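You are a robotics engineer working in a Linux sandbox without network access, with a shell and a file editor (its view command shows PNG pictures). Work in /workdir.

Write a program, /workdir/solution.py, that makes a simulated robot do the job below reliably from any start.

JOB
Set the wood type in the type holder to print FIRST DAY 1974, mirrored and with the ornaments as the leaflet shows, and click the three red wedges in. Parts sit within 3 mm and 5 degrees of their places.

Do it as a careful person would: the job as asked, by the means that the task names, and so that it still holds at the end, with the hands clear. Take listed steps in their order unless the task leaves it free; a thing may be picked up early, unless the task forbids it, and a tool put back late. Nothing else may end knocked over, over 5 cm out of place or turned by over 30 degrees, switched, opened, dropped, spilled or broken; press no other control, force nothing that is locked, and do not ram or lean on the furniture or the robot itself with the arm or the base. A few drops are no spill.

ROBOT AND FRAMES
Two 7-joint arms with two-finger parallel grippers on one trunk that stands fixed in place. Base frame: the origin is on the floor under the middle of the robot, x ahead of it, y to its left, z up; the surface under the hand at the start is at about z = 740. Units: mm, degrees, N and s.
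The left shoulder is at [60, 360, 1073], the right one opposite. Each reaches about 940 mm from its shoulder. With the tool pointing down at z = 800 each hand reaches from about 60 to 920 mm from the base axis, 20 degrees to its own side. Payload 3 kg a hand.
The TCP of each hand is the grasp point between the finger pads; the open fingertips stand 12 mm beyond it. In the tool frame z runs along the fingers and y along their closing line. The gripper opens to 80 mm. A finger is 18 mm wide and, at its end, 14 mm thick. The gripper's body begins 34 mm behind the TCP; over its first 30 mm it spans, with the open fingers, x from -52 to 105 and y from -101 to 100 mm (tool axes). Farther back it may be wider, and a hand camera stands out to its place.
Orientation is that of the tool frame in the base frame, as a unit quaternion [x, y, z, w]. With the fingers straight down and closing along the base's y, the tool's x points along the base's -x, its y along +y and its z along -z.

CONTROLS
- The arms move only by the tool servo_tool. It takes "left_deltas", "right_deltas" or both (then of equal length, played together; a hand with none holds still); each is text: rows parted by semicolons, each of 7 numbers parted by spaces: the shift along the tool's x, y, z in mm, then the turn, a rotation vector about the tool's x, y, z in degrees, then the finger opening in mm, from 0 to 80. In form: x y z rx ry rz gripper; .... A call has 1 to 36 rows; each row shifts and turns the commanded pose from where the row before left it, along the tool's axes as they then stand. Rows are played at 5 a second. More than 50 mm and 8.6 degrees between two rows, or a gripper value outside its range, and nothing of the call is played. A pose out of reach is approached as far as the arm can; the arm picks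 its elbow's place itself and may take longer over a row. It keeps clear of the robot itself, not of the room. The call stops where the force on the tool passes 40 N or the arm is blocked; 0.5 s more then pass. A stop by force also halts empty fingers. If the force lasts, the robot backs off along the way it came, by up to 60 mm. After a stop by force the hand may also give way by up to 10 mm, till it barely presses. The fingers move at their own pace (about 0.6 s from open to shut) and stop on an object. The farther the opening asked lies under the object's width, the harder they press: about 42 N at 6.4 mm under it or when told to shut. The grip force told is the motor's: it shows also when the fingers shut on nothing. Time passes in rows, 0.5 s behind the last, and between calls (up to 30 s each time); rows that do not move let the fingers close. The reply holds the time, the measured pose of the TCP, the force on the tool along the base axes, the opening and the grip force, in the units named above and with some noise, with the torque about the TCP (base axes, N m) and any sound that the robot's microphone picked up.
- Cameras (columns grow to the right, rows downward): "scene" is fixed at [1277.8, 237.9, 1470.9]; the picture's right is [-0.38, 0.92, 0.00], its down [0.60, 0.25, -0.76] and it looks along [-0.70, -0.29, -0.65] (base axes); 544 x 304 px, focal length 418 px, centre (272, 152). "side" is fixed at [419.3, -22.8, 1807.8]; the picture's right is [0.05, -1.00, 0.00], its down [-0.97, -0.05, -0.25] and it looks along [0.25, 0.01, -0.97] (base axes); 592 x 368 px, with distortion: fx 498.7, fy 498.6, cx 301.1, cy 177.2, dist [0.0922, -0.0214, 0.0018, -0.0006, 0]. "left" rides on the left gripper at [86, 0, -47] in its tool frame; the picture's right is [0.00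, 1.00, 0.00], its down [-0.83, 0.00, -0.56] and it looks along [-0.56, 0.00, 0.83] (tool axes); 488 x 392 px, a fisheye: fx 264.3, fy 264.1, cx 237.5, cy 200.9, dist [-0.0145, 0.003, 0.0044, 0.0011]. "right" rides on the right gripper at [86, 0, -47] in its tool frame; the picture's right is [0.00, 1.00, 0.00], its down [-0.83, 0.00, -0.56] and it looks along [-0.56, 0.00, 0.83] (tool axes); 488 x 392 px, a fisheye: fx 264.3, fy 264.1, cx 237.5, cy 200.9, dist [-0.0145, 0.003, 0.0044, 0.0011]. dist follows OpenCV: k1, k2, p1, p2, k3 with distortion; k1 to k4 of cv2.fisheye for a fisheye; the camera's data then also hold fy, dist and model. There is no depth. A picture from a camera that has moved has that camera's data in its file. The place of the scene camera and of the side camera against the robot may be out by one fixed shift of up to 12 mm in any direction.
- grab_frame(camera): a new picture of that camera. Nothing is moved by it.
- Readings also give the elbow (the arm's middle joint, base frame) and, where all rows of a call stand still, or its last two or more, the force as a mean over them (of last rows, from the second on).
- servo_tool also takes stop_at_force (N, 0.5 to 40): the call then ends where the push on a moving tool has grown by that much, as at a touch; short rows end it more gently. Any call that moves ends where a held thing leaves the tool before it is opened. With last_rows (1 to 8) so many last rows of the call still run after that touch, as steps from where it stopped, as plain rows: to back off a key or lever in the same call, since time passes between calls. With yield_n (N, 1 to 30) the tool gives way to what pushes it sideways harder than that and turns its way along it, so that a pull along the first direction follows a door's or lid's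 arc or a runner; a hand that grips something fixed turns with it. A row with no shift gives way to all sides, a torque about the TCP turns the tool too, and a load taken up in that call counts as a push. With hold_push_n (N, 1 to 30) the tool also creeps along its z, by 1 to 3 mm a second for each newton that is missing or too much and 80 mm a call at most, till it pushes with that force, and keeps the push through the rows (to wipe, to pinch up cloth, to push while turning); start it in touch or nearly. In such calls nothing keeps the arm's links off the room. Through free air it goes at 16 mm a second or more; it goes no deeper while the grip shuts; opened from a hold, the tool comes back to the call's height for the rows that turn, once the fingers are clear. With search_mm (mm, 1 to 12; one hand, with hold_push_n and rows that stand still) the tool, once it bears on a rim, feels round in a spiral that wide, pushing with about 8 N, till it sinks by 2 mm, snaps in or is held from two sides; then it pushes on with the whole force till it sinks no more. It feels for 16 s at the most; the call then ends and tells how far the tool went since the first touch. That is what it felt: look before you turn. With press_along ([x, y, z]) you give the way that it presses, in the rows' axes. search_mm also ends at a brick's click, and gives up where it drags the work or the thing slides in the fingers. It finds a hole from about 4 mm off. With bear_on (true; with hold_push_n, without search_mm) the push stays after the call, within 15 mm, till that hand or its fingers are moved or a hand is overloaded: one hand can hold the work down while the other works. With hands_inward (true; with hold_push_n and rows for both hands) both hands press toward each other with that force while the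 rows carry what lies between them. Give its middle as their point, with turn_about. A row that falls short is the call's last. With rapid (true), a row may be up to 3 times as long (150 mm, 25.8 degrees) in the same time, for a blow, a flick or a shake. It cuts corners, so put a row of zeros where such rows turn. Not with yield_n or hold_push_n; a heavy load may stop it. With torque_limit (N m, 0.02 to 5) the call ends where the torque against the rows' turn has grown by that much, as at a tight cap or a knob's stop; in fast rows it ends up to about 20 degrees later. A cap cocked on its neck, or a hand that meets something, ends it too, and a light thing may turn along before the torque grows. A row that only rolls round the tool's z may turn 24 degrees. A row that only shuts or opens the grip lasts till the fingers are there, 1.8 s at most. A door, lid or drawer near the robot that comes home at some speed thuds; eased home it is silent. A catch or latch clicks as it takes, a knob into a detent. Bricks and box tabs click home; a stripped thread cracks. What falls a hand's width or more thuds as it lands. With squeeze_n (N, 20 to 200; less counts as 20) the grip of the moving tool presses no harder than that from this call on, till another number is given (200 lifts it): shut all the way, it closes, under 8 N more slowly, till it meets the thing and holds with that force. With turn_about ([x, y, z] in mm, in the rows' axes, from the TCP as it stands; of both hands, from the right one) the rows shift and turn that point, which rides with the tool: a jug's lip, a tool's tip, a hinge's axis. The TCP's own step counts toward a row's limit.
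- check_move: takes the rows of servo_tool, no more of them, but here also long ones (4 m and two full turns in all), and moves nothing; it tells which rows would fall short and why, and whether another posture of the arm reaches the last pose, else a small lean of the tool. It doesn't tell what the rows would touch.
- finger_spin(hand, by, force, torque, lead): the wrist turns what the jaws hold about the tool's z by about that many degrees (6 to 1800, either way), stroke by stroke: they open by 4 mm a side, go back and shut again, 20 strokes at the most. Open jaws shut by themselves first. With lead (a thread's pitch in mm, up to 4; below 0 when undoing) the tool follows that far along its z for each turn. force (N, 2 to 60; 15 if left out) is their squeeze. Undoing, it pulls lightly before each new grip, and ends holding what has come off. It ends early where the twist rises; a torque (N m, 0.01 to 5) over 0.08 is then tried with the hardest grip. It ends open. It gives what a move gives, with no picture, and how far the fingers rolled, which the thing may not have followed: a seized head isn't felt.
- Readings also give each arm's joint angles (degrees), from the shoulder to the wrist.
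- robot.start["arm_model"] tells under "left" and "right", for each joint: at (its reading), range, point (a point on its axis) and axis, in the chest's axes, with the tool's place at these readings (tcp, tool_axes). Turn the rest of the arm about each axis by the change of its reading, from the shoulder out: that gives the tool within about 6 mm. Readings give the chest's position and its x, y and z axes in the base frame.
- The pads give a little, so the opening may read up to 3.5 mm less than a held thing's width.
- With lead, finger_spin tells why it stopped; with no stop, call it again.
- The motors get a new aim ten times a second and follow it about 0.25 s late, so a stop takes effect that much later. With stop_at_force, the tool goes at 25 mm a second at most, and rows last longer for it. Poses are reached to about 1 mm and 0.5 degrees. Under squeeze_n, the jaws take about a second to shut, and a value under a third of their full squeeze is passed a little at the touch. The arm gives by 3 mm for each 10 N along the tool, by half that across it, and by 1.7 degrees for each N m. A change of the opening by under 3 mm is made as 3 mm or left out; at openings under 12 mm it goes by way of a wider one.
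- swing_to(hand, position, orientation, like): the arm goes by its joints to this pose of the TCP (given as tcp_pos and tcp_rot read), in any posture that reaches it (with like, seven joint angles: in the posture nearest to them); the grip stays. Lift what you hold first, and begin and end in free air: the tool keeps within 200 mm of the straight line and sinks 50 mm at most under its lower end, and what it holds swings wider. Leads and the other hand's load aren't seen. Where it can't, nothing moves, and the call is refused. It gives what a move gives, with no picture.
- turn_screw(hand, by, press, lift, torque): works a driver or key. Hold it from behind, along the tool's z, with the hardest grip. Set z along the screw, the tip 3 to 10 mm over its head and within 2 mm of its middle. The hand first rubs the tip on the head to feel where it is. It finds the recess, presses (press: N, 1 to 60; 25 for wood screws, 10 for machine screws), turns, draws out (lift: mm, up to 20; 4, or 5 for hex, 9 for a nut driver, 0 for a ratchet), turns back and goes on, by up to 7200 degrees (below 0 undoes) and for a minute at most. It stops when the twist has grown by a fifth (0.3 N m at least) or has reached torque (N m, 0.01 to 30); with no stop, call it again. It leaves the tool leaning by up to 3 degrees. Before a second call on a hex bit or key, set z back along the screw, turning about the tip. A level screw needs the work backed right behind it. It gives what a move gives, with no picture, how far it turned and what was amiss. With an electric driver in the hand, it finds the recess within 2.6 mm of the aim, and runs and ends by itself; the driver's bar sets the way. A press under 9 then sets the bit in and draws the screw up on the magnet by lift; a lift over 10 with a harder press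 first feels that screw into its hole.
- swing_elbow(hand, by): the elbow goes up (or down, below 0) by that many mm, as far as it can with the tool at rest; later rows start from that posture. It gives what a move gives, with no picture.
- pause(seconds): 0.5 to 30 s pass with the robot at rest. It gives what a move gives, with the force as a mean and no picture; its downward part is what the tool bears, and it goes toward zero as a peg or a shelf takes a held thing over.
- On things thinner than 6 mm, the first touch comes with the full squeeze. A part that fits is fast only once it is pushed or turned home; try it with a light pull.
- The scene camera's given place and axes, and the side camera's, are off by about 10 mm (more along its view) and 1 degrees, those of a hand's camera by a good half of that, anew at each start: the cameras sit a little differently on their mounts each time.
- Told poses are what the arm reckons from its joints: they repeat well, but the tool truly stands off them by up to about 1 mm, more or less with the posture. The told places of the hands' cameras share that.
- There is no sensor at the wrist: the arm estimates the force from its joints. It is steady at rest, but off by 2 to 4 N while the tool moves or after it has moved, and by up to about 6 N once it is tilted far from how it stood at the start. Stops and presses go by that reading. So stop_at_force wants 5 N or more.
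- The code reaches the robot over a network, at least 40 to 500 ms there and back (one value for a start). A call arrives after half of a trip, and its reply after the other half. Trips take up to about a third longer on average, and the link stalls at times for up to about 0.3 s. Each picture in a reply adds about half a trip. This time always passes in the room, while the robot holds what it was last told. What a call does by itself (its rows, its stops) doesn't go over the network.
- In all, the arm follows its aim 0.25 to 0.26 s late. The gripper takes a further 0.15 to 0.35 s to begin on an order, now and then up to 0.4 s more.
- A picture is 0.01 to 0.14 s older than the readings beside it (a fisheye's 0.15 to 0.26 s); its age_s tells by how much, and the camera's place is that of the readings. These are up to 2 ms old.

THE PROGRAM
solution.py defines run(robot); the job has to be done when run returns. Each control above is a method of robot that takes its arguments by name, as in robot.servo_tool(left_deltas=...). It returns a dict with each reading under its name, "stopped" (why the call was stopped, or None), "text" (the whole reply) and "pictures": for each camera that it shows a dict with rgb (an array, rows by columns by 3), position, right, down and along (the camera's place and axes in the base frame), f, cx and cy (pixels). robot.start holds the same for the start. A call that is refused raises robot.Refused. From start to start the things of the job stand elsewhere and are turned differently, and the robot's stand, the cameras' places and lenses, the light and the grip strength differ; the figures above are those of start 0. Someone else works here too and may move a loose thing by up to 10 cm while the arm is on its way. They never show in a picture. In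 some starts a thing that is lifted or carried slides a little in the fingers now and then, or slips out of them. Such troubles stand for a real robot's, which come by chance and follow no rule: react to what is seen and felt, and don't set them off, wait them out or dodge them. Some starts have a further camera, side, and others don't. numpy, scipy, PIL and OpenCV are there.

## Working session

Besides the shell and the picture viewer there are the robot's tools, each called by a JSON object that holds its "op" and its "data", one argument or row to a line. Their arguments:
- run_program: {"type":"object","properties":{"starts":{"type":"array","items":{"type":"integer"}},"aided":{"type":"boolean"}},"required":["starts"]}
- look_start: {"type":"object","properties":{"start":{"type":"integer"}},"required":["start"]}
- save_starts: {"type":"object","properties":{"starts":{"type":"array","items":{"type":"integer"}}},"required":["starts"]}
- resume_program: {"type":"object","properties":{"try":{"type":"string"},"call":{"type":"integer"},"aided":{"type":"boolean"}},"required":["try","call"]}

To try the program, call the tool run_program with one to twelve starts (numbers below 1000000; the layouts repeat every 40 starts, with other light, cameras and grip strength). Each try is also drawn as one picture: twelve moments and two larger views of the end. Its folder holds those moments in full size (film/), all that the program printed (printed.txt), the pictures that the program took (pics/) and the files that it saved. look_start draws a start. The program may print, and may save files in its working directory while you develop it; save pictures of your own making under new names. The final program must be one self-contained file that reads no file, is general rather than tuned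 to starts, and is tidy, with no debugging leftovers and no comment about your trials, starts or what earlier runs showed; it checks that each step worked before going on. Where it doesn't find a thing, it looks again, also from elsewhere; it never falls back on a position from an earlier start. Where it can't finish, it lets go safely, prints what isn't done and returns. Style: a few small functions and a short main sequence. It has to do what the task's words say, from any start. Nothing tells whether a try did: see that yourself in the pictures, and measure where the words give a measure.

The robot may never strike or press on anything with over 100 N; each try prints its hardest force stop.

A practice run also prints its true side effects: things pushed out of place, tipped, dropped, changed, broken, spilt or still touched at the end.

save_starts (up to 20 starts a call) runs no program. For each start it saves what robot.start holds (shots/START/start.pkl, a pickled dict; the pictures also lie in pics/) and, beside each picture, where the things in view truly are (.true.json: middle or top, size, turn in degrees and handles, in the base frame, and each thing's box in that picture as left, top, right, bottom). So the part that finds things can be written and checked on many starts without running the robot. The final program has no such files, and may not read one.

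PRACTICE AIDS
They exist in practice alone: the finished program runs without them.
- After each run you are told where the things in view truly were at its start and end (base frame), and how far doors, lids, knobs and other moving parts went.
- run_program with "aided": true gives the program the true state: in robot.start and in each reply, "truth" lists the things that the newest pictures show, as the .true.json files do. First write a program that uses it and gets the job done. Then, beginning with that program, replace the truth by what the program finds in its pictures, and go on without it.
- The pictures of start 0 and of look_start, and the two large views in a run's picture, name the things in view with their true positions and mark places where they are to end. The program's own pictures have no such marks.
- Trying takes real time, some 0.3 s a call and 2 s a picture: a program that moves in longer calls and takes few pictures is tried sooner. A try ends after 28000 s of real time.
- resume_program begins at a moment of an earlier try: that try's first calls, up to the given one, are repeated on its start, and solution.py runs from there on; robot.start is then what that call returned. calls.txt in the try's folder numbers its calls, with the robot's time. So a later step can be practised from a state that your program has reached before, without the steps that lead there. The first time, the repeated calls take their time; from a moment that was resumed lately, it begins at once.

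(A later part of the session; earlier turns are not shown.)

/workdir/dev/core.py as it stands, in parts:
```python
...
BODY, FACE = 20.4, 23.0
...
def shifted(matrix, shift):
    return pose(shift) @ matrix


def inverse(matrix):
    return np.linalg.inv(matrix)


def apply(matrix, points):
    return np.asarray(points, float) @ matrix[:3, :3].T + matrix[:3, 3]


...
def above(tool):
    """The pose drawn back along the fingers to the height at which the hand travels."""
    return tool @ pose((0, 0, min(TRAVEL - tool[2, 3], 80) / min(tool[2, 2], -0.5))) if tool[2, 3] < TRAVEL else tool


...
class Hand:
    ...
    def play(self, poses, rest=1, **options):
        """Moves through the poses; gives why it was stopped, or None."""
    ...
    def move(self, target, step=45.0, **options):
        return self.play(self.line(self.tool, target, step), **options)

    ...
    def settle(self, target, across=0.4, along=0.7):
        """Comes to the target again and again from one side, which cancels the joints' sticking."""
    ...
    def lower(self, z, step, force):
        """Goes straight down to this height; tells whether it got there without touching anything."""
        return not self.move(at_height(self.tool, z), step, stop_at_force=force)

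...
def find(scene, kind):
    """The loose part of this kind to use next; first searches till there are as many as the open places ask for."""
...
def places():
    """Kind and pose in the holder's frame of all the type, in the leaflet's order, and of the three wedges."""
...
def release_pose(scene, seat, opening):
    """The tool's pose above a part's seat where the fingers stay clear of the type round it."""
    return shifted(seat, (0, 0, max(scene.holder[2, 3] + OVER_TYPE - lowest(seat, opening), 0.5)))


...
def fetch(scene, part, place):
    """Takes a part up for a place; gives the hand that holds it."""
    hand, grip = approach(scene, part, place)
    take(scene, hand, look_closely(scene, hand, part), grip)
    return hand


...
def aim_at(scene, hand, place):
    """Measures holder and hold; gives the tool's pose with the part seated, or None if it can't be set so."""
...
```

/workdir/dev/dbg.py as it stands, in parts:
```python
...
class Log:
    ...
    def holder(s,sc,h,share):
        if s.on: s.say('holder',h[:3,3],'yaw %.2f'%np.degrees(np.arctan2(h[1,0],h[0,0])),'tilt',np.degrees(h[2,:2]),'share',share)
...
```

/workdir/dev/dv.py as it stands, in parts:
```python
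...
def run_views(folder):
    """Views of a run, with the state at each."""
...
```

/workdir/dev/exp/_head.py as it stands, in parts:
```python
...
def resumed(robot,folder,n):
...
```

```bash
cd /workdir/dev; cat parts/h_job.py
```

```text
# ---------------------------------------------------------------- taking a part up and putting it down


def go_above(scene, hand, tool):
    """Takes the hand to above a pose, if the arm can go on to that pose; tells whether it did."""
    poses = route(scene, hand, hand.tool, above(tool))
    if poses is None:
        return False
    make_way(scene, hand)
    if not hand.can_follow(poses + hand.line(above(tool), tool)):
        return False
    travel(scene, hand, above(tool))
    return True


def approach(scene, part, place):
    """Takes a hand to above the part, turned for the best grip; gives that hand and the grip."""
    for _, hand, grip in ways_to_take(scene, part, place):
        hand.opening = grip.opening(part)
        LOG.say("approach", part.kind, hand.name, grip)  # DEBUG
        if go_above(scene, hand, grip.tool(part)):
            return hand, grip
    scene.loose.remove(part)
    scene.lost = part.middle
    raise Setback(f"the {part.kind} can't be reached")


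def look_closely(scene, hand, part):
    """The part as a look from close by shows it, if it still is as it was seen before."""
    view = hand.look()
    scene.loose.remove(part)
    scene.lost = part.middle
    if part.stands and not part.seated and slant(view, part.middle) < 58:
        seen = recognise([view], part.middle, scene.known, part.level)
    elif part.sure:
        seen = fit_part([view], part, scene.known)
    else:
        examine(scene, part.middle, part.kind)
        raise Setback("the part's face can't be read from there")
    if not note(scene, seen, sure=True) or not alike(seen, part, 20) or apart(seen.middle, part.middle) > 8:
        raise Setback(f"the {part.kind} isn't as it was seen before")
    seen.pose = min(same_looking(seen.kind, seen.pose), key=lambda at: angle_between(part.pose, at))
    return seen


def between_pads(part, width):
    """A gripped part in the tool's frame, turned flat against the pads if the opening tells that it has."""
    axis = np.abs(part.pose[1, :3]).argmax()
    turn = Rotation.align_vectors([(0, np.sign(part.pose[1, axis]), 0)], [part.pose[:3, axis]])[0]
    flat = width < (*KINDS[part.kind][:2], FACE)[axis] + 0.5
    return Part(part.kind, nudged(part.pose, np.r_[0, 0, 0, turn.as_rotvec(degrees=True) * flat]))


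def take(scene, hand, part, grip):
    """Grips the part and lifts it."""
    tool, hold = grip.tool(part), grip.hold(part)
    if margins(hand, tool, hand.opening, scene.obstacles(without=part))[1] < 0.5:
        raise Setback("there is no room for this grip")
    hand.settle(tool @ pose((0, 0, -grip.depth - 9)), 0.8, 1.0)
    hand.shift(tool[:3, 2] * (tool[:3, 2] @ (tool - hand.tool)[:3, 3]), step=5, stop_at_force=8)
    short = tool[:3, 2] @ (tool - hand.tool)[:3, 3]
    if short > grip.depth / 2:
        raise Setback("the fingers have met something")
    hand.set_fingers(0)
    if not min(KINDS[part.kind][:2]) - 4 < hand.width < opening_for(part.kind, hold) - 4:
        raise Setback("the fingers haven't got the part")
    scene.loose.remove(part)
    hand.held, hand.misses = between_pads(Part(part.kind, inverse(hold @ pose((0, 0, -short)))), hand.width), 0
    if hand.move(above(hand.tool), step=15, rest=0):
        raise Setback("the part has caught on something")


def fetch(scene, part, place):
    """Takes a part up for a place; gives the hand that holds it."""
    hand, grip = approach(scene, part, place)
    take(scene, hand, look_closely(scene, hand, part), grip)
    return hand


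def measure_hold(scene, hand, view):
    """Finds how the part sits in the fingers now; it may have slid."""
    freedoms = np.kron(np.diag([1, 4]), view.tool[:3, :3].T)
    flat = np.abs(hand.held.pose[1, :3]).max() > 0.995
    seen = fit_part([view], carried(hand), scene.known, freedoms[:2])
    slid = fit_part([view], seen, scene.known, freedoms[[0, 1, 2, 4]] if flat else freedoms, rounds=9)
    for fit in (seen, slid):  # DEBUG
        change = inverse(view.tool) @ fit.pose @ inverse(hand.held.pose) @ pose(hand.held.middle)  # DEBUG
        LOG.say("hold", fit.kind, "change", change[:3, 3] - hand.held.middle, turn_of(change), "misfit", fit.misfit)  # DEBUG
    seen = slid if slid.misfit < 0.8 * seen.misfit - 0.015 else seen
    if seen.misfit < 0.35:
        hand.held = Part(seen.kind, inverse(view.tool) @ seen.pose)


def lower_onto_table(hand, tool):
    """Lowers the held part from above this pose till it touches the table, and lets go; gives it as it was then."""
    tool = shifted(tool, (0, 0, TABLE - Part(hand.held.kind, tool @ hand.held.pose).level))
    if not hand.move(shifted(tool, (0, 0, 5)), step=10, rest=0, stop_at_force=8):
        hand.lower(tool[2, 3] - 2, 1, 5)
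    part, hand.held = carried(hand), None
    hand.set_fingers(hand.width + 10)
    hand.move(above(hand.tool), step=20)
    return part


def put_down(scene, hand, place):
    """Puts the held part on the table, standing if it can be, to take it up again in a better way."""
    for _ in range(2):
        hold = inverse(hand.held.pose)
        spot = next((at for at in stopovers(scene, hand, place) if go_above(scene, hand, at @ hold)), None)
        if spot is None:
            raise Setback("there is no room to put the part down")
        measure_hold(scene, hand, hand.look())
        if angle_between(inverse(hold), hand.held.pose) < 6:
            break
    LOG.say("put down", spot[:3, 3], "tilt", tilt_of(spot), "tool tilt", 180 - tilt_of(spot @ hold))  # DEBUG
    part = lower_onto_table(hand, spot @ hold)
    scene.lost = part.middle
    if tilt_of(part.pose) < 30:
        scene.loose.append(Part(part.kind, upright(*part.pose[:2, 3], TABLE, yaw_of(part.pose)), sure=True))
    else:
        examine(scene, part.middle, part.kind)


# ---------------------------------------------------------------- setting a part into the holder


def seating(scene, hand, place):
    """The tool's pose with the held part seated in its place, or None if it can't be set as it is held."""
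    hold = inverse(hand.held.pose)
    if abs(hold[1, 1]) < 0.995 or hold[2, 2] > -0.95:
        return None
    cost, tool = best_seat(scene, hand, place, hold)
    drop = release_pose(scene, tool, hand.width)[2, 3] - tool[2, 3]
    LOG.say("aim", cost, "drop", drop)  # DEBUG
    return tool if cost < np.inf and drop < 8.7 else None


def aim_at(scene, hand, place):
    """Measures holder and hold; gives the tool's pose with the part seated, or None if it can't be set so."""
    tool = seating(scene, hand, place)
    for _ in range(4):
        if tool is None:
            break
        measure_hold(scene, hand, measure_holder(scene, hand, tool))
        meant, tool = tool, seating(scene, hand, place)
        if tool is not None and np.linalg.norm((tool - meant)[:3, 3]) < 15 and hand.off(tool) < 150:
            return tool
    return None


def lag(scene, place):
    """How far short of its own place the last part in this place's row stands."""
    row = [at.pose[0, 3] - part.pose[0, 3] for part, at in zip(scene.set, places())
           if at.pose[1, 3] == place.pose[1, 3] and at.kind != "waves"]
    return max(row[-1], 0) if row else 0.0


def lower_in(scene, hand, tool, allowance):
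    """Lowers the held part into its pocket; if it meets the rim, feels across the pocket for the way in."""
    depth = release_pose(scene, tool, hand.width)[2, 3]
    hand.settle(shifted(tool, (0, 0, FACE + 4)), 0.25)
    hand.lower(depth, 2, 5)
    if depth + allowance < hand.tool[2, 3] < tool[2, 3] + RIM - FLOOR + 3:
        LOG.say("RIM", hand.tool[2, 3] - tool[2, 3])  # DEBUG
        here = shifted(hand.tool, (0, 0, -1.5))
        hand.play([shifted(here, scene.holder[:3, 1] * k) for k in (0, 0.8, 1.6, 0.8, 0, -0.8, -1.6, -0.8, 0)])
        hand.lower(depth, 2, 5)
    if hand.tool[2, 3] > depth + allowance:
        raise Setback("the part doesn't go into its pocket")


def close_up(scene, hand, tool):
    """Pushes the held part along its pocket till the row is closed, then backs it just clear of its neighbour."""
    along = scene.holder[:3, 0]
    near, far = (shifted(hand.tool, along * (along @ (tool - hand.tool)[:3, 3] + past)) for past in (-1.5, 5.5))
    if not hand.play(hand.line(hand.tool, near, 1.5) + hand.line(near, far, 0.5), stop_at_force=5):
        raise Setback("the part doesn't meet its neighbour")
    closed = along @ hand.tool[:3, 3]
    LOG.say("closed at", closed - along @ tool[:3, 3], "holder z", scene.holder[2, 3])  # DEBUG
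    for _ in range(4):
        if (free := closed - along @ hand.tool[:3, 3]) < 1.1:
            hand.shift(along * (free - 1.7))
    LOG.say("free", closed - along @ hand.tool[:3, 3])  # DEBUG


def insert(scene, hand, place, tool):
    """Sets the held part into its pocket, up against its neighbour, and lets go."""
    gap = {"waves": 0.0, "wedge": lag(scene, place) / 2 + 0.3}.get(place.kind, lag(scene, place) + 3.8)
    lower_in(scene, hand, shifted(tool, -gap * scene.holder[:3, 0]), 3.5 if place.kind == "wedge" else 1.5)
    if place.kind not in ("waves", "wedge"):
        close_up(scene, hand, tool)
    scene.lost, hand.held = carried(hand).middle, None
    hand.set_fingers(hand.width + 3.6)
    hand.move(at_height(hand.tool, TRAVEL), step=15, rest=0)


def stands_in(scene, part, place):
    """Whether a part stands in the pocket at this place, or short of it by no more than the next part can push."""
    seats = [inverse(scene.holder @ place.pose) @ at for at in same_looking(part.kind, part.pose)]
    last = place.kind == "wedge" or not any(at.pose[1, 3] == place.pose[1, 3] and at.kind not in ("waves", "wedge")
                                            for at in places()[len(scene.set) + 1:])
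    return part.kind == place.kind and part.misfit < GOOD_FIT and any(
        -(4.5 if last else 9) < at[0, 3] < 3.5 and abs(at[1, 3]) < 2 and abs(at[2, 3]) < 5
        and angle_between(np.eye(4), at) < 12 for at in seats)


def check_seat(scene, hand, place, tool):
    """Looks where the part has come to stand."""
    view = measure_holder(scene, hand, tool, [place])
    seen = fit_part([view], Part(place.kind, scene.holder @ place.pose, seated=True), scene.known)
    miss = inverse(scene.holder @ place.pose) @ seen.pose  # DEBUG
    LOG.say("seat", place.kind, miss[:3, 3], "yaw", yaw_of(miss), "misfit", seen.misfit)  # DEBUG
    if stands_in(scene, seen, place):
        scene.loose.append(seen)
    else:
        examine(scene, apply(scene.holder @ place.pose, (-6, 0, 10)), place.kind)


def set_part(scene, place):
    """Takes a part of the right kind a step nearer to the place; tells whether one stands there."""
    hand = next((hand for hand in scene.hands if hand.held), None)
    if hand is None:
        part = find(scene, place.kind)
        if stands_in(scene, part, place):
            scene.loose.remove(part)
            short = (inverse(scene.holder @ place.pose) @ part.pose)[0, 3]
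            scene.set.append(Part(place.kind, place.pose @ pose((short, 0, 0))))
            return True
        hand = fetch(scene, part, place)
    hand.misses += 1
    tool = aim_at(scene, hand, place) if hand.misses <= 2 else None
    if tool is None:
        put_down(scene, hand, place)
    else:
        insert(scene, hand, place, tool)
        check_seat(scene, hand, place, tool)
    return False


def click_in(scene, place):
    """Pushes a wedge down with the shut fingertips; tells whether it has clicked."""
    hand = min(scene.hands, key=lambda hand: apart(hand.tool[:3, 3], scene.holder[:3, 3]))
    hand.set_fingers(0)
    clicks, heading = hand.clicks, hand.heading(hand.tool)
    for force in (25, 32, 38):
        tool = pointing(apply(scene.holder @ place.pose, (-5, 0, WEDGE_HEIGHT + TIP)), heading)
        travel(scene, hand, above(tool))
        hand.settle(shifted(tool, (0, 0, 10)), 1.0, 1.0)
        hand.lower(tool[2, 3] - force / 2, 1, force)
        hand.move(above(tool))
        if hand.clicks > clicks:
            return True
        measure_holder(scene, hand, tool)
    return False


def check_forme(scene):
    """Looks over the filled holder; tells whether every part is to be seen in its place."""
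    views = views_round(scene, scene.holder[:3, 3], 130, 2)
    if not any(locate_holder(scene, view) for view in views):
        return False
    seated = scene.seated
    fits = [fit_part(views, part, seated, rounds=3) for part in seated]
    misses = [inverse(scene.holder @ place.pose) @ fit.pose for place, fit in zip(places(), fits)]
    for fit, miss in zip(fits, misses):  # DEBUG
        LOG.say("final", fit.kind, miss[:2, 3], "yaw", yaw_of(miss), "misfit", fit.misfit)  # DEBUG
    return all(fit.misfit < 0.33 and apart(miss[:, 3], (0, 0)) < 3 for fit, miss in zip(fits, misses))


# ---------------------------------------------------------------- the job


def recover(scene):
    """Notes what has slipped out of the fingers, and brings a hand that is down back up."""
    for hand in scene.hands:
        if hand.held and hand.width < 5:
            scene.lost, hand.held = carried(hand).middle, None
        if hand.tool[2, 3] < TRAVEL - 4:
            if not hand.held and hand.opening == 0 and hand.width > 5:
                hand.set_fingers(hand.width + 5)
            hand.move(above(hand.tool), step=15)


def persist(scene, tries, aim, step, *arguments):
    """Repeats a step, which tells whether its aim is reached, and gives up after so many tries."""
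    for _ in range(tries):
        try:
            recover(scene)
            if step(scene, *arguments):
                return
        except Setback as setback:
            LOG.say("SETBACK", setback)  # DEBUG
            print(f"While {aim}: {setback}.")
    raise GiveUp(f"{aim} has failed")


def clear_away(scene):
    """Puts down what a hand still holds, and takes both hands out of the way."""
    for hand in scene.hands:
        for spot in free_spots(scene, scene.obstacles()) if hand.held else []:
            if go_above(scene, hand, tool := shifted(hand.tool, spot + (0, 0, TABLE + 15) - carried(hand).middle)):
                lower_onto_table(hand, tool)
                break
    park(scene, scene.hands)
    return True


def run(robot):
    scene = Scene(robot)
    LOG.start(scene)  # DEBUG
    try:
        persist(scene, 3, "finding the things", look_round)
        for place in places():
            persist(scene, 20, f"setting the {place.kind}", set_part, place)
            if place.kind == "wedge":
                persist(scene, 3, "clicking a wedge in", click_in, place)
        persist(scene, 2, "checking the type", check_forme)
        print("The type is set and the three wedges have clicked in.")
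    except GiveUp as trouble:
        print(f"Not done: {trouble}. Still to be set:", [place.kind for place in places()[len(scene.set):]])
    with suppress(GiveUp):
        persist(scene, 3, "clearing away", clear_away)
```

```bash
cd /workdir/dev; cat dbg.py; cat exp.sh; cat exp/_head.py; cat dv.py | head -80; ls /workdir/runs | tail -20; ls /workdir
```

```text
import numpy as np, pickle, time, sys
np.set_printoptions(precision=2,suppress=True,linewidth=200)
class Log:
    def __init__(s): s.on=False; s.views=[]; s.t0=time.time(); s.scene=None; s.f=None
    def start(s,scene): s.on=True; s.scene=scene; s.f=open('debug.txt','w'); s.v=open('views.pkl','wb'); s.n=0
    def say(s,*a):
        if s.on: print('%4d'%(time.time()-s.t0),*[('%.2f'%x if isinstance(x,(float,np.floating)) else x) for x in a],file=s.f,flush=True)
    def view(s,v):
        if not s.on: return
        sc=s.scene; h=v.camera
        pickle.dump(dict(n=s.n,hand=h.name,pic={k:x for k,x in v.picture.items() if k!='rgb'},tool=v.tool,opening=v.opening,mount=h.mount,balance=h.balance,mounts={x.name:x.mount for x in sc.hands},balances={x.name:x.balance for x in sc.hands},
            held=h.held and (h.held.kind,h.held.pose),holder=sc.holder,leaflets=sc.leaflets,area=sc.area,loose=[(p.kind,p.pose,p.misfit) for p in sc.loose],set=[(p.kind,p.pose) for p in sc.set]),s.v); s.v.flush()
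        s.say('view',s.n,h.name,'elbow',h.reading.get(h.name+'_elbow')); s.n+=1
    def move(s,h,target,opt):
        if not s.on: return
        r=h.reading; extra=[l for l in r['text'].split('\n') if not l.startswith(('left','right','chest','t:'))]
        s.say('  move',h.name[0],target[:3,3],'hd %.0f'%h.heading(target),'err',h.tool[:3,3]-target[:3,3],'w %.1f'%h.width,'F',np.array(r[h.name+'_force']),'t',r['t'],opt or '',extra or '')
    def part(s,tag,p):
        if s.on: s.say(tag,p.kind,p.middle,'yaw %.1f'%np.degrees(np.arctan2(p.pose[1,0],p.pose[0,0])),'up %.2f'%p.pose[2,2],'misfit',p.misfit)
    def holder(s,sc,h,share):
        if s.on: s.say('holder',h[:3,3],'yaw %.2f'%np.degrees(np.arctan2(h[1,0],h[0,0])),'tilt',np.degrees(h[2,:2]),'share',share)
LOG=Log()
#!/bin/sh
cat /workdir/dev/parts/[a-z]_*.py > /workdir/dev/core.py; cat /workdir/dev/core.py /workdir/dev/exp/_head.py /workdir/dev/exp/$1.py > /workdir/solution.py


import pickle
def load_states(folder):
    out=[]; f=open('/workdir/runs/'+folder+'/views.pkl','rb')
    while True:
        try: out.append(pickle.load(f))
        except Exception: return out
def resumed(robot,folder,n):
    L=load_states(folder); e=L[n]; scene=Scene(robot); LOG.start(scene)
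    for hand in scene.hands:
        mine=[x for x in L[:n+1] if x['hand']==hand.name]
        later=[x for x in L if x['hand']==hand.name]
        if 'mounts' in e: hand.mount=e['mounts'][hand.name]; hand.balance=e['balances'][hand.name]
        elif later: hand.mount=later[-1]['mount']; hand.balance=mine[-1]['balance']
        hand.opening=hand.width
        if e['hand']==hand.name and e['held']: hand.held=Part(*e['held']); hand.opening=0
    scene.holder=e['holder']; scene.leaflets=e['leaflets']; scene.area=e['area']
    scene.fixtures=np.vstack([leaflet_points(l,i>0) for i,l in enumerate(scene.leaflets)])
    scene.loose=[Part(*p) for p in e['loose']]; scene.set=[Part(*p) for p in e['set']]
    return scene
def truth(reply,*names):
    for t in reply.get('truth',[]):
        if not names or any(n in t['name'] for n in names): LOG.say('TRUTH',t['name'],t.get('centre'),t.get('size'),t.get('turn'),{k:v for k,v in t.items() if k not in('name','centre','size','turn','box')})
import pickle, time, sys, os, json, glob
import numpy as np, cv2
import core as C
from core import *
from geo import save, tile, load
np.set_printoptions(precision=2,suppress=True,linewidth=160)
class Cam:
    def __init__(s,m=None): s.mount=None; s.balance=None
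def toolof(rep,h):
    T=pose(rep[h+'_tcp_pos']); T[:3,:3]=Rotation.from_quat(rep[h+'_tcp_rot']).as_matrix(); return T
def logviews(path,cams):
    L=pickle.load(open(path,'rb'))
    for e in L: e['view']=View(e['pic'],cams[e['hand']],toolof(e['rep'],e['hand']),e['rep'][e['hand']+'_grip_width'])
    return L
def show_fit(view,part,others=(),n=130):
    s=Sighting(view,part,others); d=s.patch.draw(part.kind,part.pose).sum(0)
    rgb=s.patch.read(np.asarray(view.picture['rgb'])); e=np.zeros(s.used.shape,np.float32); 
    if s.used.any(): e[s.used]=s.errors(part.kind,part.pose)
    a=np.clip(cv2.resize(rgb,(n,n),interpolation=cv2.INTER_CUBIC)*1.3,0,255).astype(np.uint8)
    b=cv2.resize(np.clip(128+e*200,0,255).astype(np.uint8)*s.used,(n,n),interpolation=cv2.INTER_NEAREST)
    cs,_=cv2.findContours(np.uint8(cv2.resize(d,(n,n),interpolation=cv2.INTER_CUBIC)>.5),cv2.RETR_LIST,cv2.CHAIN_APPROX_NONE); cv2.drawContours(a,cs,-1,(0,255,0),1)
    cv2.putText(a,'%s %.2f'%(part.kind,part.misfit),(2,12),0,.4,(255,255,0),1)
    return np.vstack([a,np.dstack([b]*3)])
def show_holder(v,H,parts=(),sc=2):
    im=cv2.resize(np.asarray(v.picture['rgb']),None,fx=sc,fy=sc,interpolation=cv2.INTER_CUBIC); im=np.clip(im*1.4,0,255).astype(np.uint8)
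    pts,px,n,st,pk=rim_in_view(v,H,2,v.clear); pr=v.project(apply(H,pts)); d=((pr-px)*n).sum(1)
    for p,dd,s in zip(pr,d,st):
        cv2.circle(im,np.int32((p*sc+(sc-1)/2)*16).tolist(),20,(0,255,0) if abs(dd)<.8 and s>.3 else (255,0,0) if s>.3 else (0,0,255),-1,cv2.LINE_AA,4)
    return im
NAMES={'letter f type':'F','letter i type':'I','letter r type':'R','letter s type':'S','letter t type':'T','letter d type':'D','letter a type':'A','letter y type':'Y'}
def truth_of(s):
    out={}
    for f in glob.glob(f'/workdir/shots/{s%40}/pics/*.true.json'):
        t=json.load(open(f)); t=t if isinstance(t,list) else t['things']
        for x in t: out[(x['name'],tuple(np.round(np.array(x['centre'][:2])/5)))]=x
    return list(out.values())

def run_views(folder):
    """Views of a run, with the state at each."""
    out=[]; f=open(folder+'/views.pkl','rb')
    while True:
        try: out.append(pickle.load(f))
        except Exception: break
    pics=[p for p in sorted(glob.glob(folder+'/pics/*.png'),key=lambda p:int(os.path.basename(p).split('_')[0])) if p.endswith(('_left.png','_right.png'))]
    pics=pics[-len(out):]
    for e,p in zip(out,pics):
        e['file']=p
    return out
def view_of(e,later=None):
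    cam=Cam(); cam.mount=(later or e)['mount']; cam.balance=e['balance']; cam.held=e['held'] and Part(*e['held']); cam.tool=e['tool']
    pic=dict(e['pic']); pic['rgb']=cv2.imread(e['file'])[:,:,::-1].copy()
    return View(pic,cam,e['tool'],e['opening'])
def crop(view,point,r=40,n=360):
    px=view.project(point); rgb=np.asarray(view.picture['rgb']); 
    k=r*view.focal[0]/np.linalg.norm(view.eye-point)
    M=np.array([[2*k/n,0,px[0]-k],[0,2*k/n,px[1]-k]])
    return np.clip(cv2.warpAffine(rgb,M,(n,n),flags=cv2.INTER_CUBIC|cv2.WARP_INVERSE_MAP)*1.3,0,255).astype(np.uint8)
class Rb:
    start=pickle.load(open('/workdir/shots/0/start.pkl','rb'))
def scene_at(e):
    sc=Scene(Rb); sc.holder=e['holder']; sc.leaflets=e['leaflets']; sc.area=e['area']
    sc.fixtures=np.vstack([leaflet_points(l,i>0) for i,l in enumerate(sc.leaflets)])
    sc.loose=[Part(*p) for p in e['loose']]; sc.set=[Part(*p) for p in e['set']]
    return sc
016_start29
016_start33
016_start8
017_start12
017_start8
018_start12
019_start12
020_start11
020_start3
020_start33
020_start7
021_start3
021_start33
022_start3
023_start3
024_start0
024_start11
024_start16
024_start3
025_start16
dev
pics
runs
shots
solution.py
start0
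view
```

```bash
cd /workdir; grep -l search_mm -r dev --include=*.py | head; grep -c . runs/02*/debug.txt; grep -n -E "RIM|seat |SETBACK" runs/021_start33/debug.txt runs/024_start*/debug.txt | cut -c1-170
```

```text
runs/020_start11/debug.txt:403
runs/020_start3/debug.txt:348
runs/020_start33/debug.txt:222
runs/020_start7/debug.txt:699
runs/021_start3/debug.txt:1059
runs/021_start33/debug.txt:784
runs/022_start3/debug.txt:22
runs/023_start3/debug.txt:23
runs/024_start0/debug.txt:563
runs/024_start11/debug.txt:529
runs/024_start16/debug.txt:714
runs/024_start3/debug.txt:870
runs/025_start16/debug.txt:23
runs/021_start33/debug.txt:136: 220 seat F [-1.86  0.43 -0.  ] yaw 1.63 misfit 0.12
runs/021_start33/debug.txt:166: 268 seat I [-1.92  0.46 -0.  ] yaw -0.15 misfit 0.10
runs/021_start33/debug.txt:195: 313 seat R [-1.47  0.42  0.  ] yaw -0.75 misfit 0.18
runs/021_start33/debug.txt:207: 335 SETBACK the S has slipped out of the fingers
runs/021_start33/debug.txt:248: 428 seat S [ 0.2  -0.39 -0.  ] yaw 1.10 misfit 0.22
runs/021_start33/debug.txt:278: 484 seat T [ 0.51 -0.3   0.  ] yaw 0.83 misfit 0.07
runs/021_start33/debug.txt:307: 525 seat D [-0.8  -0.01  0.  ] yaw 0.13 misfit 0.12
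runs/021_start33/debug.txt:360: 641 seat A [-0.99 -0.31 -0.  ] yaw 0.23 misfit 0.08
runs/021_start33/debug.txt:394: 704 seat Y [-0.4  -0.25  0.  ] yaw 0.00 misfit 0.06
runs/021_start33/debug.txt:400: 715 SETBACK the horn isn't as it was seen before
runs/021_start33/debug.txt:443: 792 seat horn [ 0.54 -0.01 -0.  ] yaw 0.41 misfit 0.14
runs/021_start33/debug.txt:470: 822 seat star [-1.23  0.03  0.  ] yaw -0.03 misfit 0.07
runs/021_start33/debug.txt:499: 862 seat 1 [-0.38 -0.35  0.  ] yaw 0.02 misfit 0.09
runs/021_start33/debug.txt:582:1019 seat 9 [ 0.64 -0.19  0.  ] yaw -0.18 misfit 0.13
runs/021_start33/debug.txt:614:1059 seat 7 [-0.37  0.33 -0.  ] yaw -1.19 misfit 0.13
runs/021_start33/debug.txt:642:1089 seat 4 [-0.58 -0.02 -0.  ] yaw -0.69 misfit 0.12
runs/021_start33/debug.txt:670:1119 seat star [ 0.99 -0.21 -0.  ] yaw -1.14 misfit 0.12
runs/021_start33/debug.txt:696:1152 seat waves [-0.88  0.09 -0.  ] yaw 0.74 misfit 0.12
runs/021_start33/debug.txt:719:1176 seat wedge [ 0.22  0.05 -0.  ] yaw -0.47 misfit 0.05
runs/021_start33/debug.txt:748:1211 seat wedge [ 0.13 -0.07 -0.  ] yaw 0.94 misfit 0.04
runs/021_start33/debug.txt:777:1243 seat wedge [0.31 0.09 0.  ] yaw -2.24 misfit 0.05
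runs/024_start0/debug.txt:144: 237 seat F [-0.81 -0.05 -0.  ] yaw 0.42 misfit 0.08
runs/024_start0/debug.txt:173: 267 seat I [-0.09 -0.52 -0.  ] yaw -0.02 misfit 0.08
runs/024_start0/debug.txt:202: 303 seat R [-1.78 -0.39 -0.  ] yaw 0.38 misfit 0.12
runs/024_start0/debug.txt:231: 335 seat S [-0.22 -0.37  0.  ] yaw 0.84 misfit 0.12
runs/024_start0/debug.txt:269: 435 SETBACK the part doesn't meet its neighbour
runs/024_start0/debug.txt:281: 445 RIM 13.98
runs/024_start0/debug.txt:284: 449 SETBACK the part doesn't go into its pocket
runs/024_start0/debug.txt:315: 480 RIM 14.07
runs/024_start0/debug.txt:318: 484 SETBACK the part doesn't go into its pocket
runs/024_start0/debug.txt:331: 494 RIM 13.78
runs/024_start0/debug.txt:334: 498 SETBACK the part doesn't go into its pocket
runs/024_start0/debug.txt:362: 524 RIM 13.97
runs/024_start0/debug.txt:365: 528 SETBACK the part doesn't go into its pocket
runs/024_start0/debug.txt:379: 538 RIM 13.90
runs/024_start0/debug.txt:382: 542 SETBACK the part doesn't go into its pocket
runs/024_start0/debug.txt:410: 567 RIM 13.63
runs/024_start0/debug.txt:413: 571 SETBACK the part doesn't go into its pocket
runs/024_start0/debug.txt:428: 584 RIM 13.74
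runs/024_start0/debug.txt:431: 589 SETBACK the part doesn't go into its pocket
runs/024_start0/debug.txt:459: 616 RIM 13.88
runs/024_start0/debug.txt:462: 619 SETBACK the part doesn't go into its pocket
runs/024_start0/debug.txt:476: 632 RIM 13.84
runs/024_start0/debug.txt:479: 636 SETBACK the part doesn't go into its pocket
runs/024_start0/debug.txt:508: 666 RIM 14.07
runs/024_start0/debug.txt:511: 670 SETBACK the part doesn't go into its pocket
runs/024_start0/debug.txt:522: 679 RIM 13.77
runs/024_start0/debug.txt:525: 683 SETBACK the part doesn't go into its pocket
runs/024_start0/debug.txt:556: 713 SETBACK the part doesn't go into its pocket
runs/024_start11/debug.txt:142: 232 seat F [-1.24  0.52  0.  ] yaw 0.12 misfit 0.10
runs/024_start11/debug.txt:175: 269 seat I [-1.04  0.38 -0.  ] yaw -0.13 misfit 0.10
runs/024_start11/debug.txt:205: 308 seat R [ 0.03 -0.24 -0.  ] yaw 0.07 misfit 0.12
runs/024_start11/debug.txt:234: 339 seat S [ 0.11 -0.35  0.  ] yaw 1.04 misfit 0.15
runs/024_start11/debug.txt:253: 361 RIM 11.03
runs/024_start11/debug.txt:257: 367 SETBACK the part doesn't meet its neighbour
runs/024_start11/debug.txt:273: 386 SETBACK the part doesn't go into its pocket
runs/024_start11/debug.txt:304: 420 SETBACK the part doesn't go into its pocket
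runs/024_start11/debug.txt:318: 434 SETBACK the part doesn't go into its pocket
runs/024_start11/debug.txt:349: 465 SETBACK the part doesn't go into its pocket
runs/024_start11/debug.txt:360: 473 SETBACK the part doesn't go into its pocket
runs/024_start11/debug.txt:390: 501 SETBACK the part doesn't go into its pocket
runs/024_start11/debug.txt:401: 507 SETBACK the part doesn't go into its pocket
runs/024_start11/debug.txt:431: 535 SETBACK the part doesn't go into its pocket
runs/024_start11/debug.txt:443: 543 SETBACK the part doesn't go into its pocket
runs/024_start11/debug.txt:472: 567 SETBACK the part doesn't go into its pocket
runs/024_start11/debug.txt:483: 575 SETBACK the part doesn't go into its pocket
runs/024_start11/debug.txt:511: 600 SETBACK the part doesn't go into its pocket
runs/024_start11/debug.txt:522: 608 SETBACK the part doesn't go into its pocket
runs/024_start16/debug.txt:133: 234 SETBACK the fingers haven't got the part
runs/024_start16/debug.txt:139: 260 SETBACK the F isn't as it was seen before
runs/024_start16/debug.txt:378: 642 SETBACK the F can't be reached
runs/024_start16/debug.txt:425: 730 SETBACK the arm falls short
runs/024_start16/debug.txt:443: 747 SETBACK the arm falls short
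runs/024_start16/debug.txt:461: 763 SETBACK the arm falls short
runs/024_start16/debug.txt:479: 779 SETBACK the arm falls short
runs/024_start16/debug.txt:497: 795 SETBACK the arm falls short
runs/024_start16/debug.txt:515: 811 SETBACK the arm falls short
runs/024_start16/debug.txt:533: 829 SETBACK the arm falls short
runs/024_start16/debug.txt:551: 847 SETBACK the arm falls short
runs/024_start16/debug.txt:569: 865 SETBACK the arm falls short
runs/024_start16/debug.txt:587: 883 SETBACK the arm falls short
runs/024_start16/debug.txt:605: 902 SETBACK the arm falls short
runs/024_start16/debug.txt:623: 920 SETBACK the arm falls short
runs/024_start16/debug.txt:641: 938 SETBACK the arm falls short
runs/024_start16/debug.txt:659: 956 SETBACK the arm falls short
runs/024_start16/debug.txt:677: 976 SETBACK the arm falls short
runs/024_start16/debug.txt:695: 997 SETBACK the arm falls short
runs/024_start16/debug.txt:713:1017 SETBACK the arm falls short
runs/024_start3/debug.txt:139: 223 seat F [-1.22  0.17 -0.  ] yaw 0.45 misfit 0.07
runs/024_start3/debug.txt:186: 335 seat I [-0.8  0.3 -0. ] yaw -0.18 misfit 0.10
runs/024_start3/debug.txt:236: 392 seat R [-1.54  0.38 -0.  ] yaw 0.57 misfit 0.09
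runs/024_start3/debug.txt:265: 419 seat S [-0.21  0.43  0.  ] yaw -0.01 misfit 0.13
runs/024_start3/debug.txt:293: 444 seat T [0.4  0.17 0.  ] yaw -0.88 misfit 0.11
runs/024_start3/debug.txt:340: 494 seat D [-0.9  -0.23  0.  ] yaw -0.50 misfit 0.09
runs/024_start3/debug.txt:386: 540 seat A [-0.29 -0.04 -0.  ] yaw -0.18 misfit 0.10
runs/024_start3/debug.txt:405: 555 SETBACK the part doesn't go into its pocket
runs/024_start3/debug.txt:430: 575 seat Y [-0.04  0.28 -0.  ] yaw 0.16 misfit 0.13
runs/024_start3/debug.txt:459: 602 seat horn [-0.06  0.17  0.  ] yaw 0.66 misfit 0.12
runs/024_start3/debug.txt:487: 630 seat star [-1.82  0.27  0.  ] yaw 0.08 misfit 0.07
runs/024_start3/debug.txt:536: 683 seat 1 [-0.23 -0.37  0.  ] yaw -1.18 misfit 0.13
runs/024_start3/debug.txt:565: 709 seat 9 [-0.54  0.24 -0.  ] yaw -0.58 misfit 0.14
runs/024_start3/debug.txt:587: 734 RIM 11.43
runs/024_start3/debug.txt:590: 738 SETBACK the part doesn't go into its pocket
runs/024_start3/debug.txt:604: 749 RIM 10.59
runs/024_start3/debug.txt:617: 761 seat 7 [-0.53  0.2  -0.  ] yaw 1.48 misfit 0.09
runs/024_start3/debug.txt:662: 807 seat 4 [-0.44 -0.17 -0.  ] yaw -0.95 misfit 0.11
runs/024_start3/debug.txt:691: 835 seat star [ 1.25 -0.17  0.  ] yaw -1.03 misfit 0.11
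runs/024_start3/debug.txt:715: 857 seat waves [ 0.06 -0.45 -0.  ] yaw 0.40 misfit 0.11
runs/024_start3/debug.txt:760: 901 seat wedge [-0.63  0.37 -0.  ] yaw 0.48 misfit 0.05
runs/024_start3/debug.txt:810: 953 seat wedge [ 0.16 -0.19 -0.  ] yaw -0.82 misfit 0.03
runs/024_start3/debug.txt:840: 985 seat wedge [0.99 0.2  0.  ] yaw 0.85 misfit 0.04
```

```bash
cd /workdir; ls dev/exp; cat dev/exp/e8.py dev/exp/e9.py; cat dev/ed.py; sed -n 1,12p runs/024_start3/calls.txt; wc -l runs/024_start3/calls.txt
```

```text
_head.py
e1.py
e2.py
e3.py
e4.py
e5.py
e6.py
e7.py
e8.py
e9.py

def run(robot):
    scene=resumed(robot,'021_start3',56)
    scene.set.append(places()[5])
    hand=scene.hands[0]
    hand.opening=30
    waves=[p for p in scene.loose if p.kind=='waves'][0]
    for spot in (scene.seated[3].middle,waves.middle):
        for hd in (90,45,0,-45,-90,-135,-180):
            t=pointing(apply(upright(*spot[:2],0,hd),(80,0,797)),hd)
            if hand.leeway(t)>0 and clearance(t,30,scene.fixtures)>8:
                try:
                    travel(scene,hand,t); hand.look()
                except Setback as s: LOG.say(s)

def run(robot):
    scene=Scene(robot); LOG.start(scene)
    left,right=scene.hands
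    for hd,pitch,y in ((20,0,-200),(30,20,-170),(210,-48,-180),(60,26,-170)):
        out=[]
        for x in range(800,1040,2):
            t=pointing((x,y,900),hd,pitch,-8)
            if -14<right.leeway(t)<8:
                rows=right.rows([right.tool,*right.line(right.tool,t,90)[:35]][:1]+right.line(right.tool,t))
                if len(rows)>36: rows=right.rows([right.tool,*right.line(right.tool,t)[::-1][::2][::-1]])
                v=robot.check_move(right_deltas='; '.join(rows))['text']
                out.append((round(right.leeway(t),1),'short' in v))
        LOG.say(hd,pitch,out)
    right.opening=36
    right.move(pointing((500,-130,960),0),rest=3)
    for pos,hd,pitch,roll in (((500,170,1000),-90,58,0),((500,130,935),-90,58,0)):
        left.move(pointing(pos,hd,pitch,roll),rest=3); left.look()
        for h2 in (0,90):
            right.move(pointing((500,-130,960),h2),rest=3); v=left.look(); LOG.say('other',right.tool.tolist())
        right.move(pointing((500,-130,960),0),rest=3)
def sub(f,a,b,n=1):
    p='/workdir/dev/parts/'+f; s=open(p).read(); assert a in s,(f,a); open(p,'w').write(s.replace(a,b) if n==0 else s.replace(a,b,n))
def between(f,a,b,new):
    p='/workdir/dev/parts/'+f; s=open(p).read(); i=s.index(a); j=s.index(b,i+1) if b else len(s); open(p,'w').write(s[:i]+new+s[j:])
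1 2.8 s servo_tool
2 4.5 s servo_tool
3 4.6 s grab_frame
4 6.2 s servo_tool
5 9.2 s servo_tool
6 9.2 s grab_frame
7 12.5 s servo_tool
8 14.3 s servo_tool
9 14.3 s grab_frame
10 16.1 s servo_tool
11 16.2 s grab_frame
12 18.1 s servo_tool
581 runs/024_start3/calls.txt
```

```bash
cd /workdir/dev; cat > t60.py <<'E'
from dv import *
for f in ('024_start3','024_start0','024_start11','024_start16','021_start33'):
    L=run_views('/workdir/runs/'+f); out=[]
    for h in ('left','right'):
        offs=np.array([apply(inverse(e['tool']),e['pic']['position']) for e in L if e['hand']==h])
        d=np.linalg.norm(offs-np.median(offs,0),axis=1)
        print(f,h,len(d),np.median(offs,0),'>0.4:',(d>.4).sum(),'>0.8',(d>.8).sum(),d.max())
print(L[3]['pic'])
E
python3 t60.py
cat > exp/e10.py <<'E'

def run(robot):
    scene=resumed(robot,'021_start3',56)
    scene.set.append(places()[5])
    place=places()[6]
    r=robot.grab_frame(camera='left'); LOG.say({k:v for k,v in r.items() if k!='pictures'})
    hand=fetch(scene,find(scene,'A'),place)
    tool=aim_at(scene,hand,place)
    for off in (1.8,-2.2):
        t=shifted(tool,-4.5*scene.holder[:3,0]+off*scene.holder[:3,1])
        depth = release_pose(scene, t, hand.width)[2, 3]
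        hand.settle(shifted(t, (0, 0, FACE + 4)), 0.25)
        hand.lower(depth, 2, 5)
        LOG.say('height',hand.tool[2,3]-t[2,3])
        hand.play([hand.tool],rest=1,hold_push_n=6,search_mm=3)
        LOG.say(hand.reading['text'])
        LOG.say('height',hand.tool[2,3]-t[2,3],'across',(hand.tool-tool)[:3,3]@scene.holder[:3,:2])
        hand.move(above(hand.tool),step=15)
        tool=aim_at(scene,hand,place)
    for by in (100,-200,300):
        r=robot.swing_elbow(hand=hand.name,by=by); LOG.say(r['text'])
E
sh exp.sh e10
```

```text
024_start3 left 84 [ 86.4   -0.93 -47.72] >0.4: 54 >0.8 29 2.483719313173821
024_start3 right 23 [ 85.87   0.18 -47.8 ] >0.4: 8 >0.8 0 0.5608239442269568
024_start0 left 20 [ 86.5   -1.07 -47.72] >0.4: 9 >0.8 6 2.3034822418499172
024_start0 right 50 [ 85.97   0.07 -47.87] >0.4: 16 >0.8 0 0.7801589968124705
024_start11 left 48 [ 84.96  -0.64 -47.62] >0.4: 20 >0.8 13 2.4494456129733635
024_start11 right 21 [ 86.    -0.02 -47.75] >0.4: 7 >0.8 1 0.8185129197431479
024_start16 left 185 [ 86.59   0.67 -47.67] >0.4: 54 >0.8 15 2.1885846187953644
024_start16 right 68 [ 87.07   0.13 -46.93] >0.4: 9 >0.8 1 0.8033565196646439
021_start33 left 75 [ 84.89   0.05 -47.63] >0.4: 55 >0.8 27 2.302369663438515
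021_start33 right 40 [ 85.77  -0.08 -47.68] >0.4: 10 >0.8 0 0.6399781550729493
{'position': array([531. , 449.2, 957.7]), 'right': array([-0.,  1.,  0.]), 'down': array([ 0.83, -0.  ,  0.56]), 'along': array([ 0.56,  0.  , -0.83]), 'f': 264.3, 'cx': 237.5, 'cy': 200.9, 'fy': 264.1, 'dist': array([-0.01,  0.  ,  0.  ,  0.  ]), 'model': 'fisheye', 'age_s': 0.21}
```

{"op": "resume_program", "data": {
  "try": "021_start3",
  "call": 243
}}

```text
start 3: the program crashed; ended at 424 s after 9 calls; force stops 0; side effects: tf a is still touched; picture: runs/026_start3/film.png
truly, at the start (base frame, mm): type holder middle [725.0, 140.0, 751.0], turned -90.0 degrees; letter f type middle [641.0, 35.0, 752.0], turned -77.0 degrees; letter i type middle [854.0, 59.0, 752.0], turned -138.0 degrees; letter r type middle [851.0, 344.0, 752.0], turned 64.0 degrees; letter s type middle [624.0, -54.0, 752.0], turned 138.0 degrees; letter t type middle [614.0, 151.0, 752.0], turned -142.0 degrees; letter d type middle [669.0, -66.0, 752.0], turned -75.0 degrees; letter a type middle [799.0, 21.0, 752.0], turned -104.0 degrees; letter y type middle [565.0, 186.0, 752.0], turned -40.0 degrees; post horn type middle [786.0, 299.0, 752.0], turned -62.0 degrees; star type middle [628.0, 396.0, 752.0], turned -101.0 degrees; figure one type middle [803.0, -39.0, 752.0], turned -47.0 degrees; figure nine type middle [521.0, 242.0, 752.0], turned -122.0 degrees; figure seven type middle [621.0, 355.0, 752.0], turned 11.0 degrees; figure four type middle [838.0, 223.0, 752.0], turned 67.0 degrees; star type middle [649.0, 285.0, 752.0], turned -70.0 degrees
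truly, at the end (base frame, mm): type holder middle [725.0, 140.0, 751.0], turned -90.0 degrees; letter f type middle [758.0, 83.0, 762.0], turned -90.0 degrees; letter i type middle [759.0, 94.0, 762.0], turned -90.0 degrees; letter r type middle [759.0, 107.0, 762.0], turned -90.0 degrees; letter s type middle [758.0, 122.0, 762.0], turned 90.0 degrees; letter t type middle [759.0, 137.0, 762.0], turned -90.0 degrees; letter d type middle [725.0, 77.0, 762.0], turned -90.0 degrees; letter a type middle [792.0, 23.0, 797.0], turned -105.0 degrees; letter y type middle [565.0, 186.0, 752.0], turned -40.0 degrees; post horn type middle [786.0, 299.0, 752.0], turned -62.0 degrees; star type middle [628.0, 396.0, 752.0], turned -101.0 degrees; figure one type middle [803.0, -39.0, 752.0], turned -47.0 degrees; figure nine type middle [521.0, 242.0, 752.0], turned -122.0 degrees; figure seven type middle [621.0, 355.0, 752.0], turned 11.0 degrees; figure four type middle [838.0, 223.0, 752.0], turned 67.0 degrees; star type middle [649.0, 285.0, 752.0], turned -70.0 degrees
Traceback (most recent call last):
  File "solution.py", line 1652, in run
    t=shifted(tool,-4.5*scene.holder[:3,0]+off*scene.holder[:3,1])
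  File "solution.py", line 137, in shifted
    return pose(shift) @ matrix
           ~~~~~~~~~~~~^~~~~~~~
ValueError: matmul: Input operand 1 does not have enough dimensions (has 0, gufunc core with signature (n?,k),(k,m?)->(n?,m?) requires 1)
```

```bash
cd /workdir; cat runs/026_start3/debug.txt | cut -c1-900
```

```text
   1 {'stopped': None, 'text': 'taken', 'taken': ''}
   1 approach A left Grip(heading=270, pitch=-10, roll=0, depth=7.5, ahead=0, aside=0.0)
   5   move r [ 350. -500.  980.] hd -0 err [-2.1  1.  -5.3] w 23.8 F [ 1.5  1.5 -0.9] t 409.90  
  10   move l [789.7   22.92 810.  ] hd -194 err [-0.3  -0.92  0.  ] w 26.7 F [ 1.7  2.1 -0.5] t 415.90  
  11 view 0 left elbow [356.2, 242.0, 1144.8]
  13 note A [800.1   20.83 750.2 ] yaw -104.8 up 1.00 misfit 0.10
  16   move l [795.32  22.1  780.97] hd -195 err [-0.12 -0.1   0.03] w 26.7 F [1.5 0.9 2. ] t 419.70  
  17   move l [797.98  21.26 764.7 ] hd -195 err [-0.38  0.44  0.1 ] w 26.7 F [1.5 0.7 1.2] t 421.30 {'stop_at_force': 8} 
  19   move l [797.6  21.7 764.8] hd -195 err [0. 0. 0.] w 16.2 F [1.5 0.8 1.2] t 423.00  
  21   move l [789.93  23.71 810.  ] hd -195 err [ 0.37 -0.41 -0.2 ] w 16.2 F [ 2.4  0.7 -0.8] t 424.40  
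```

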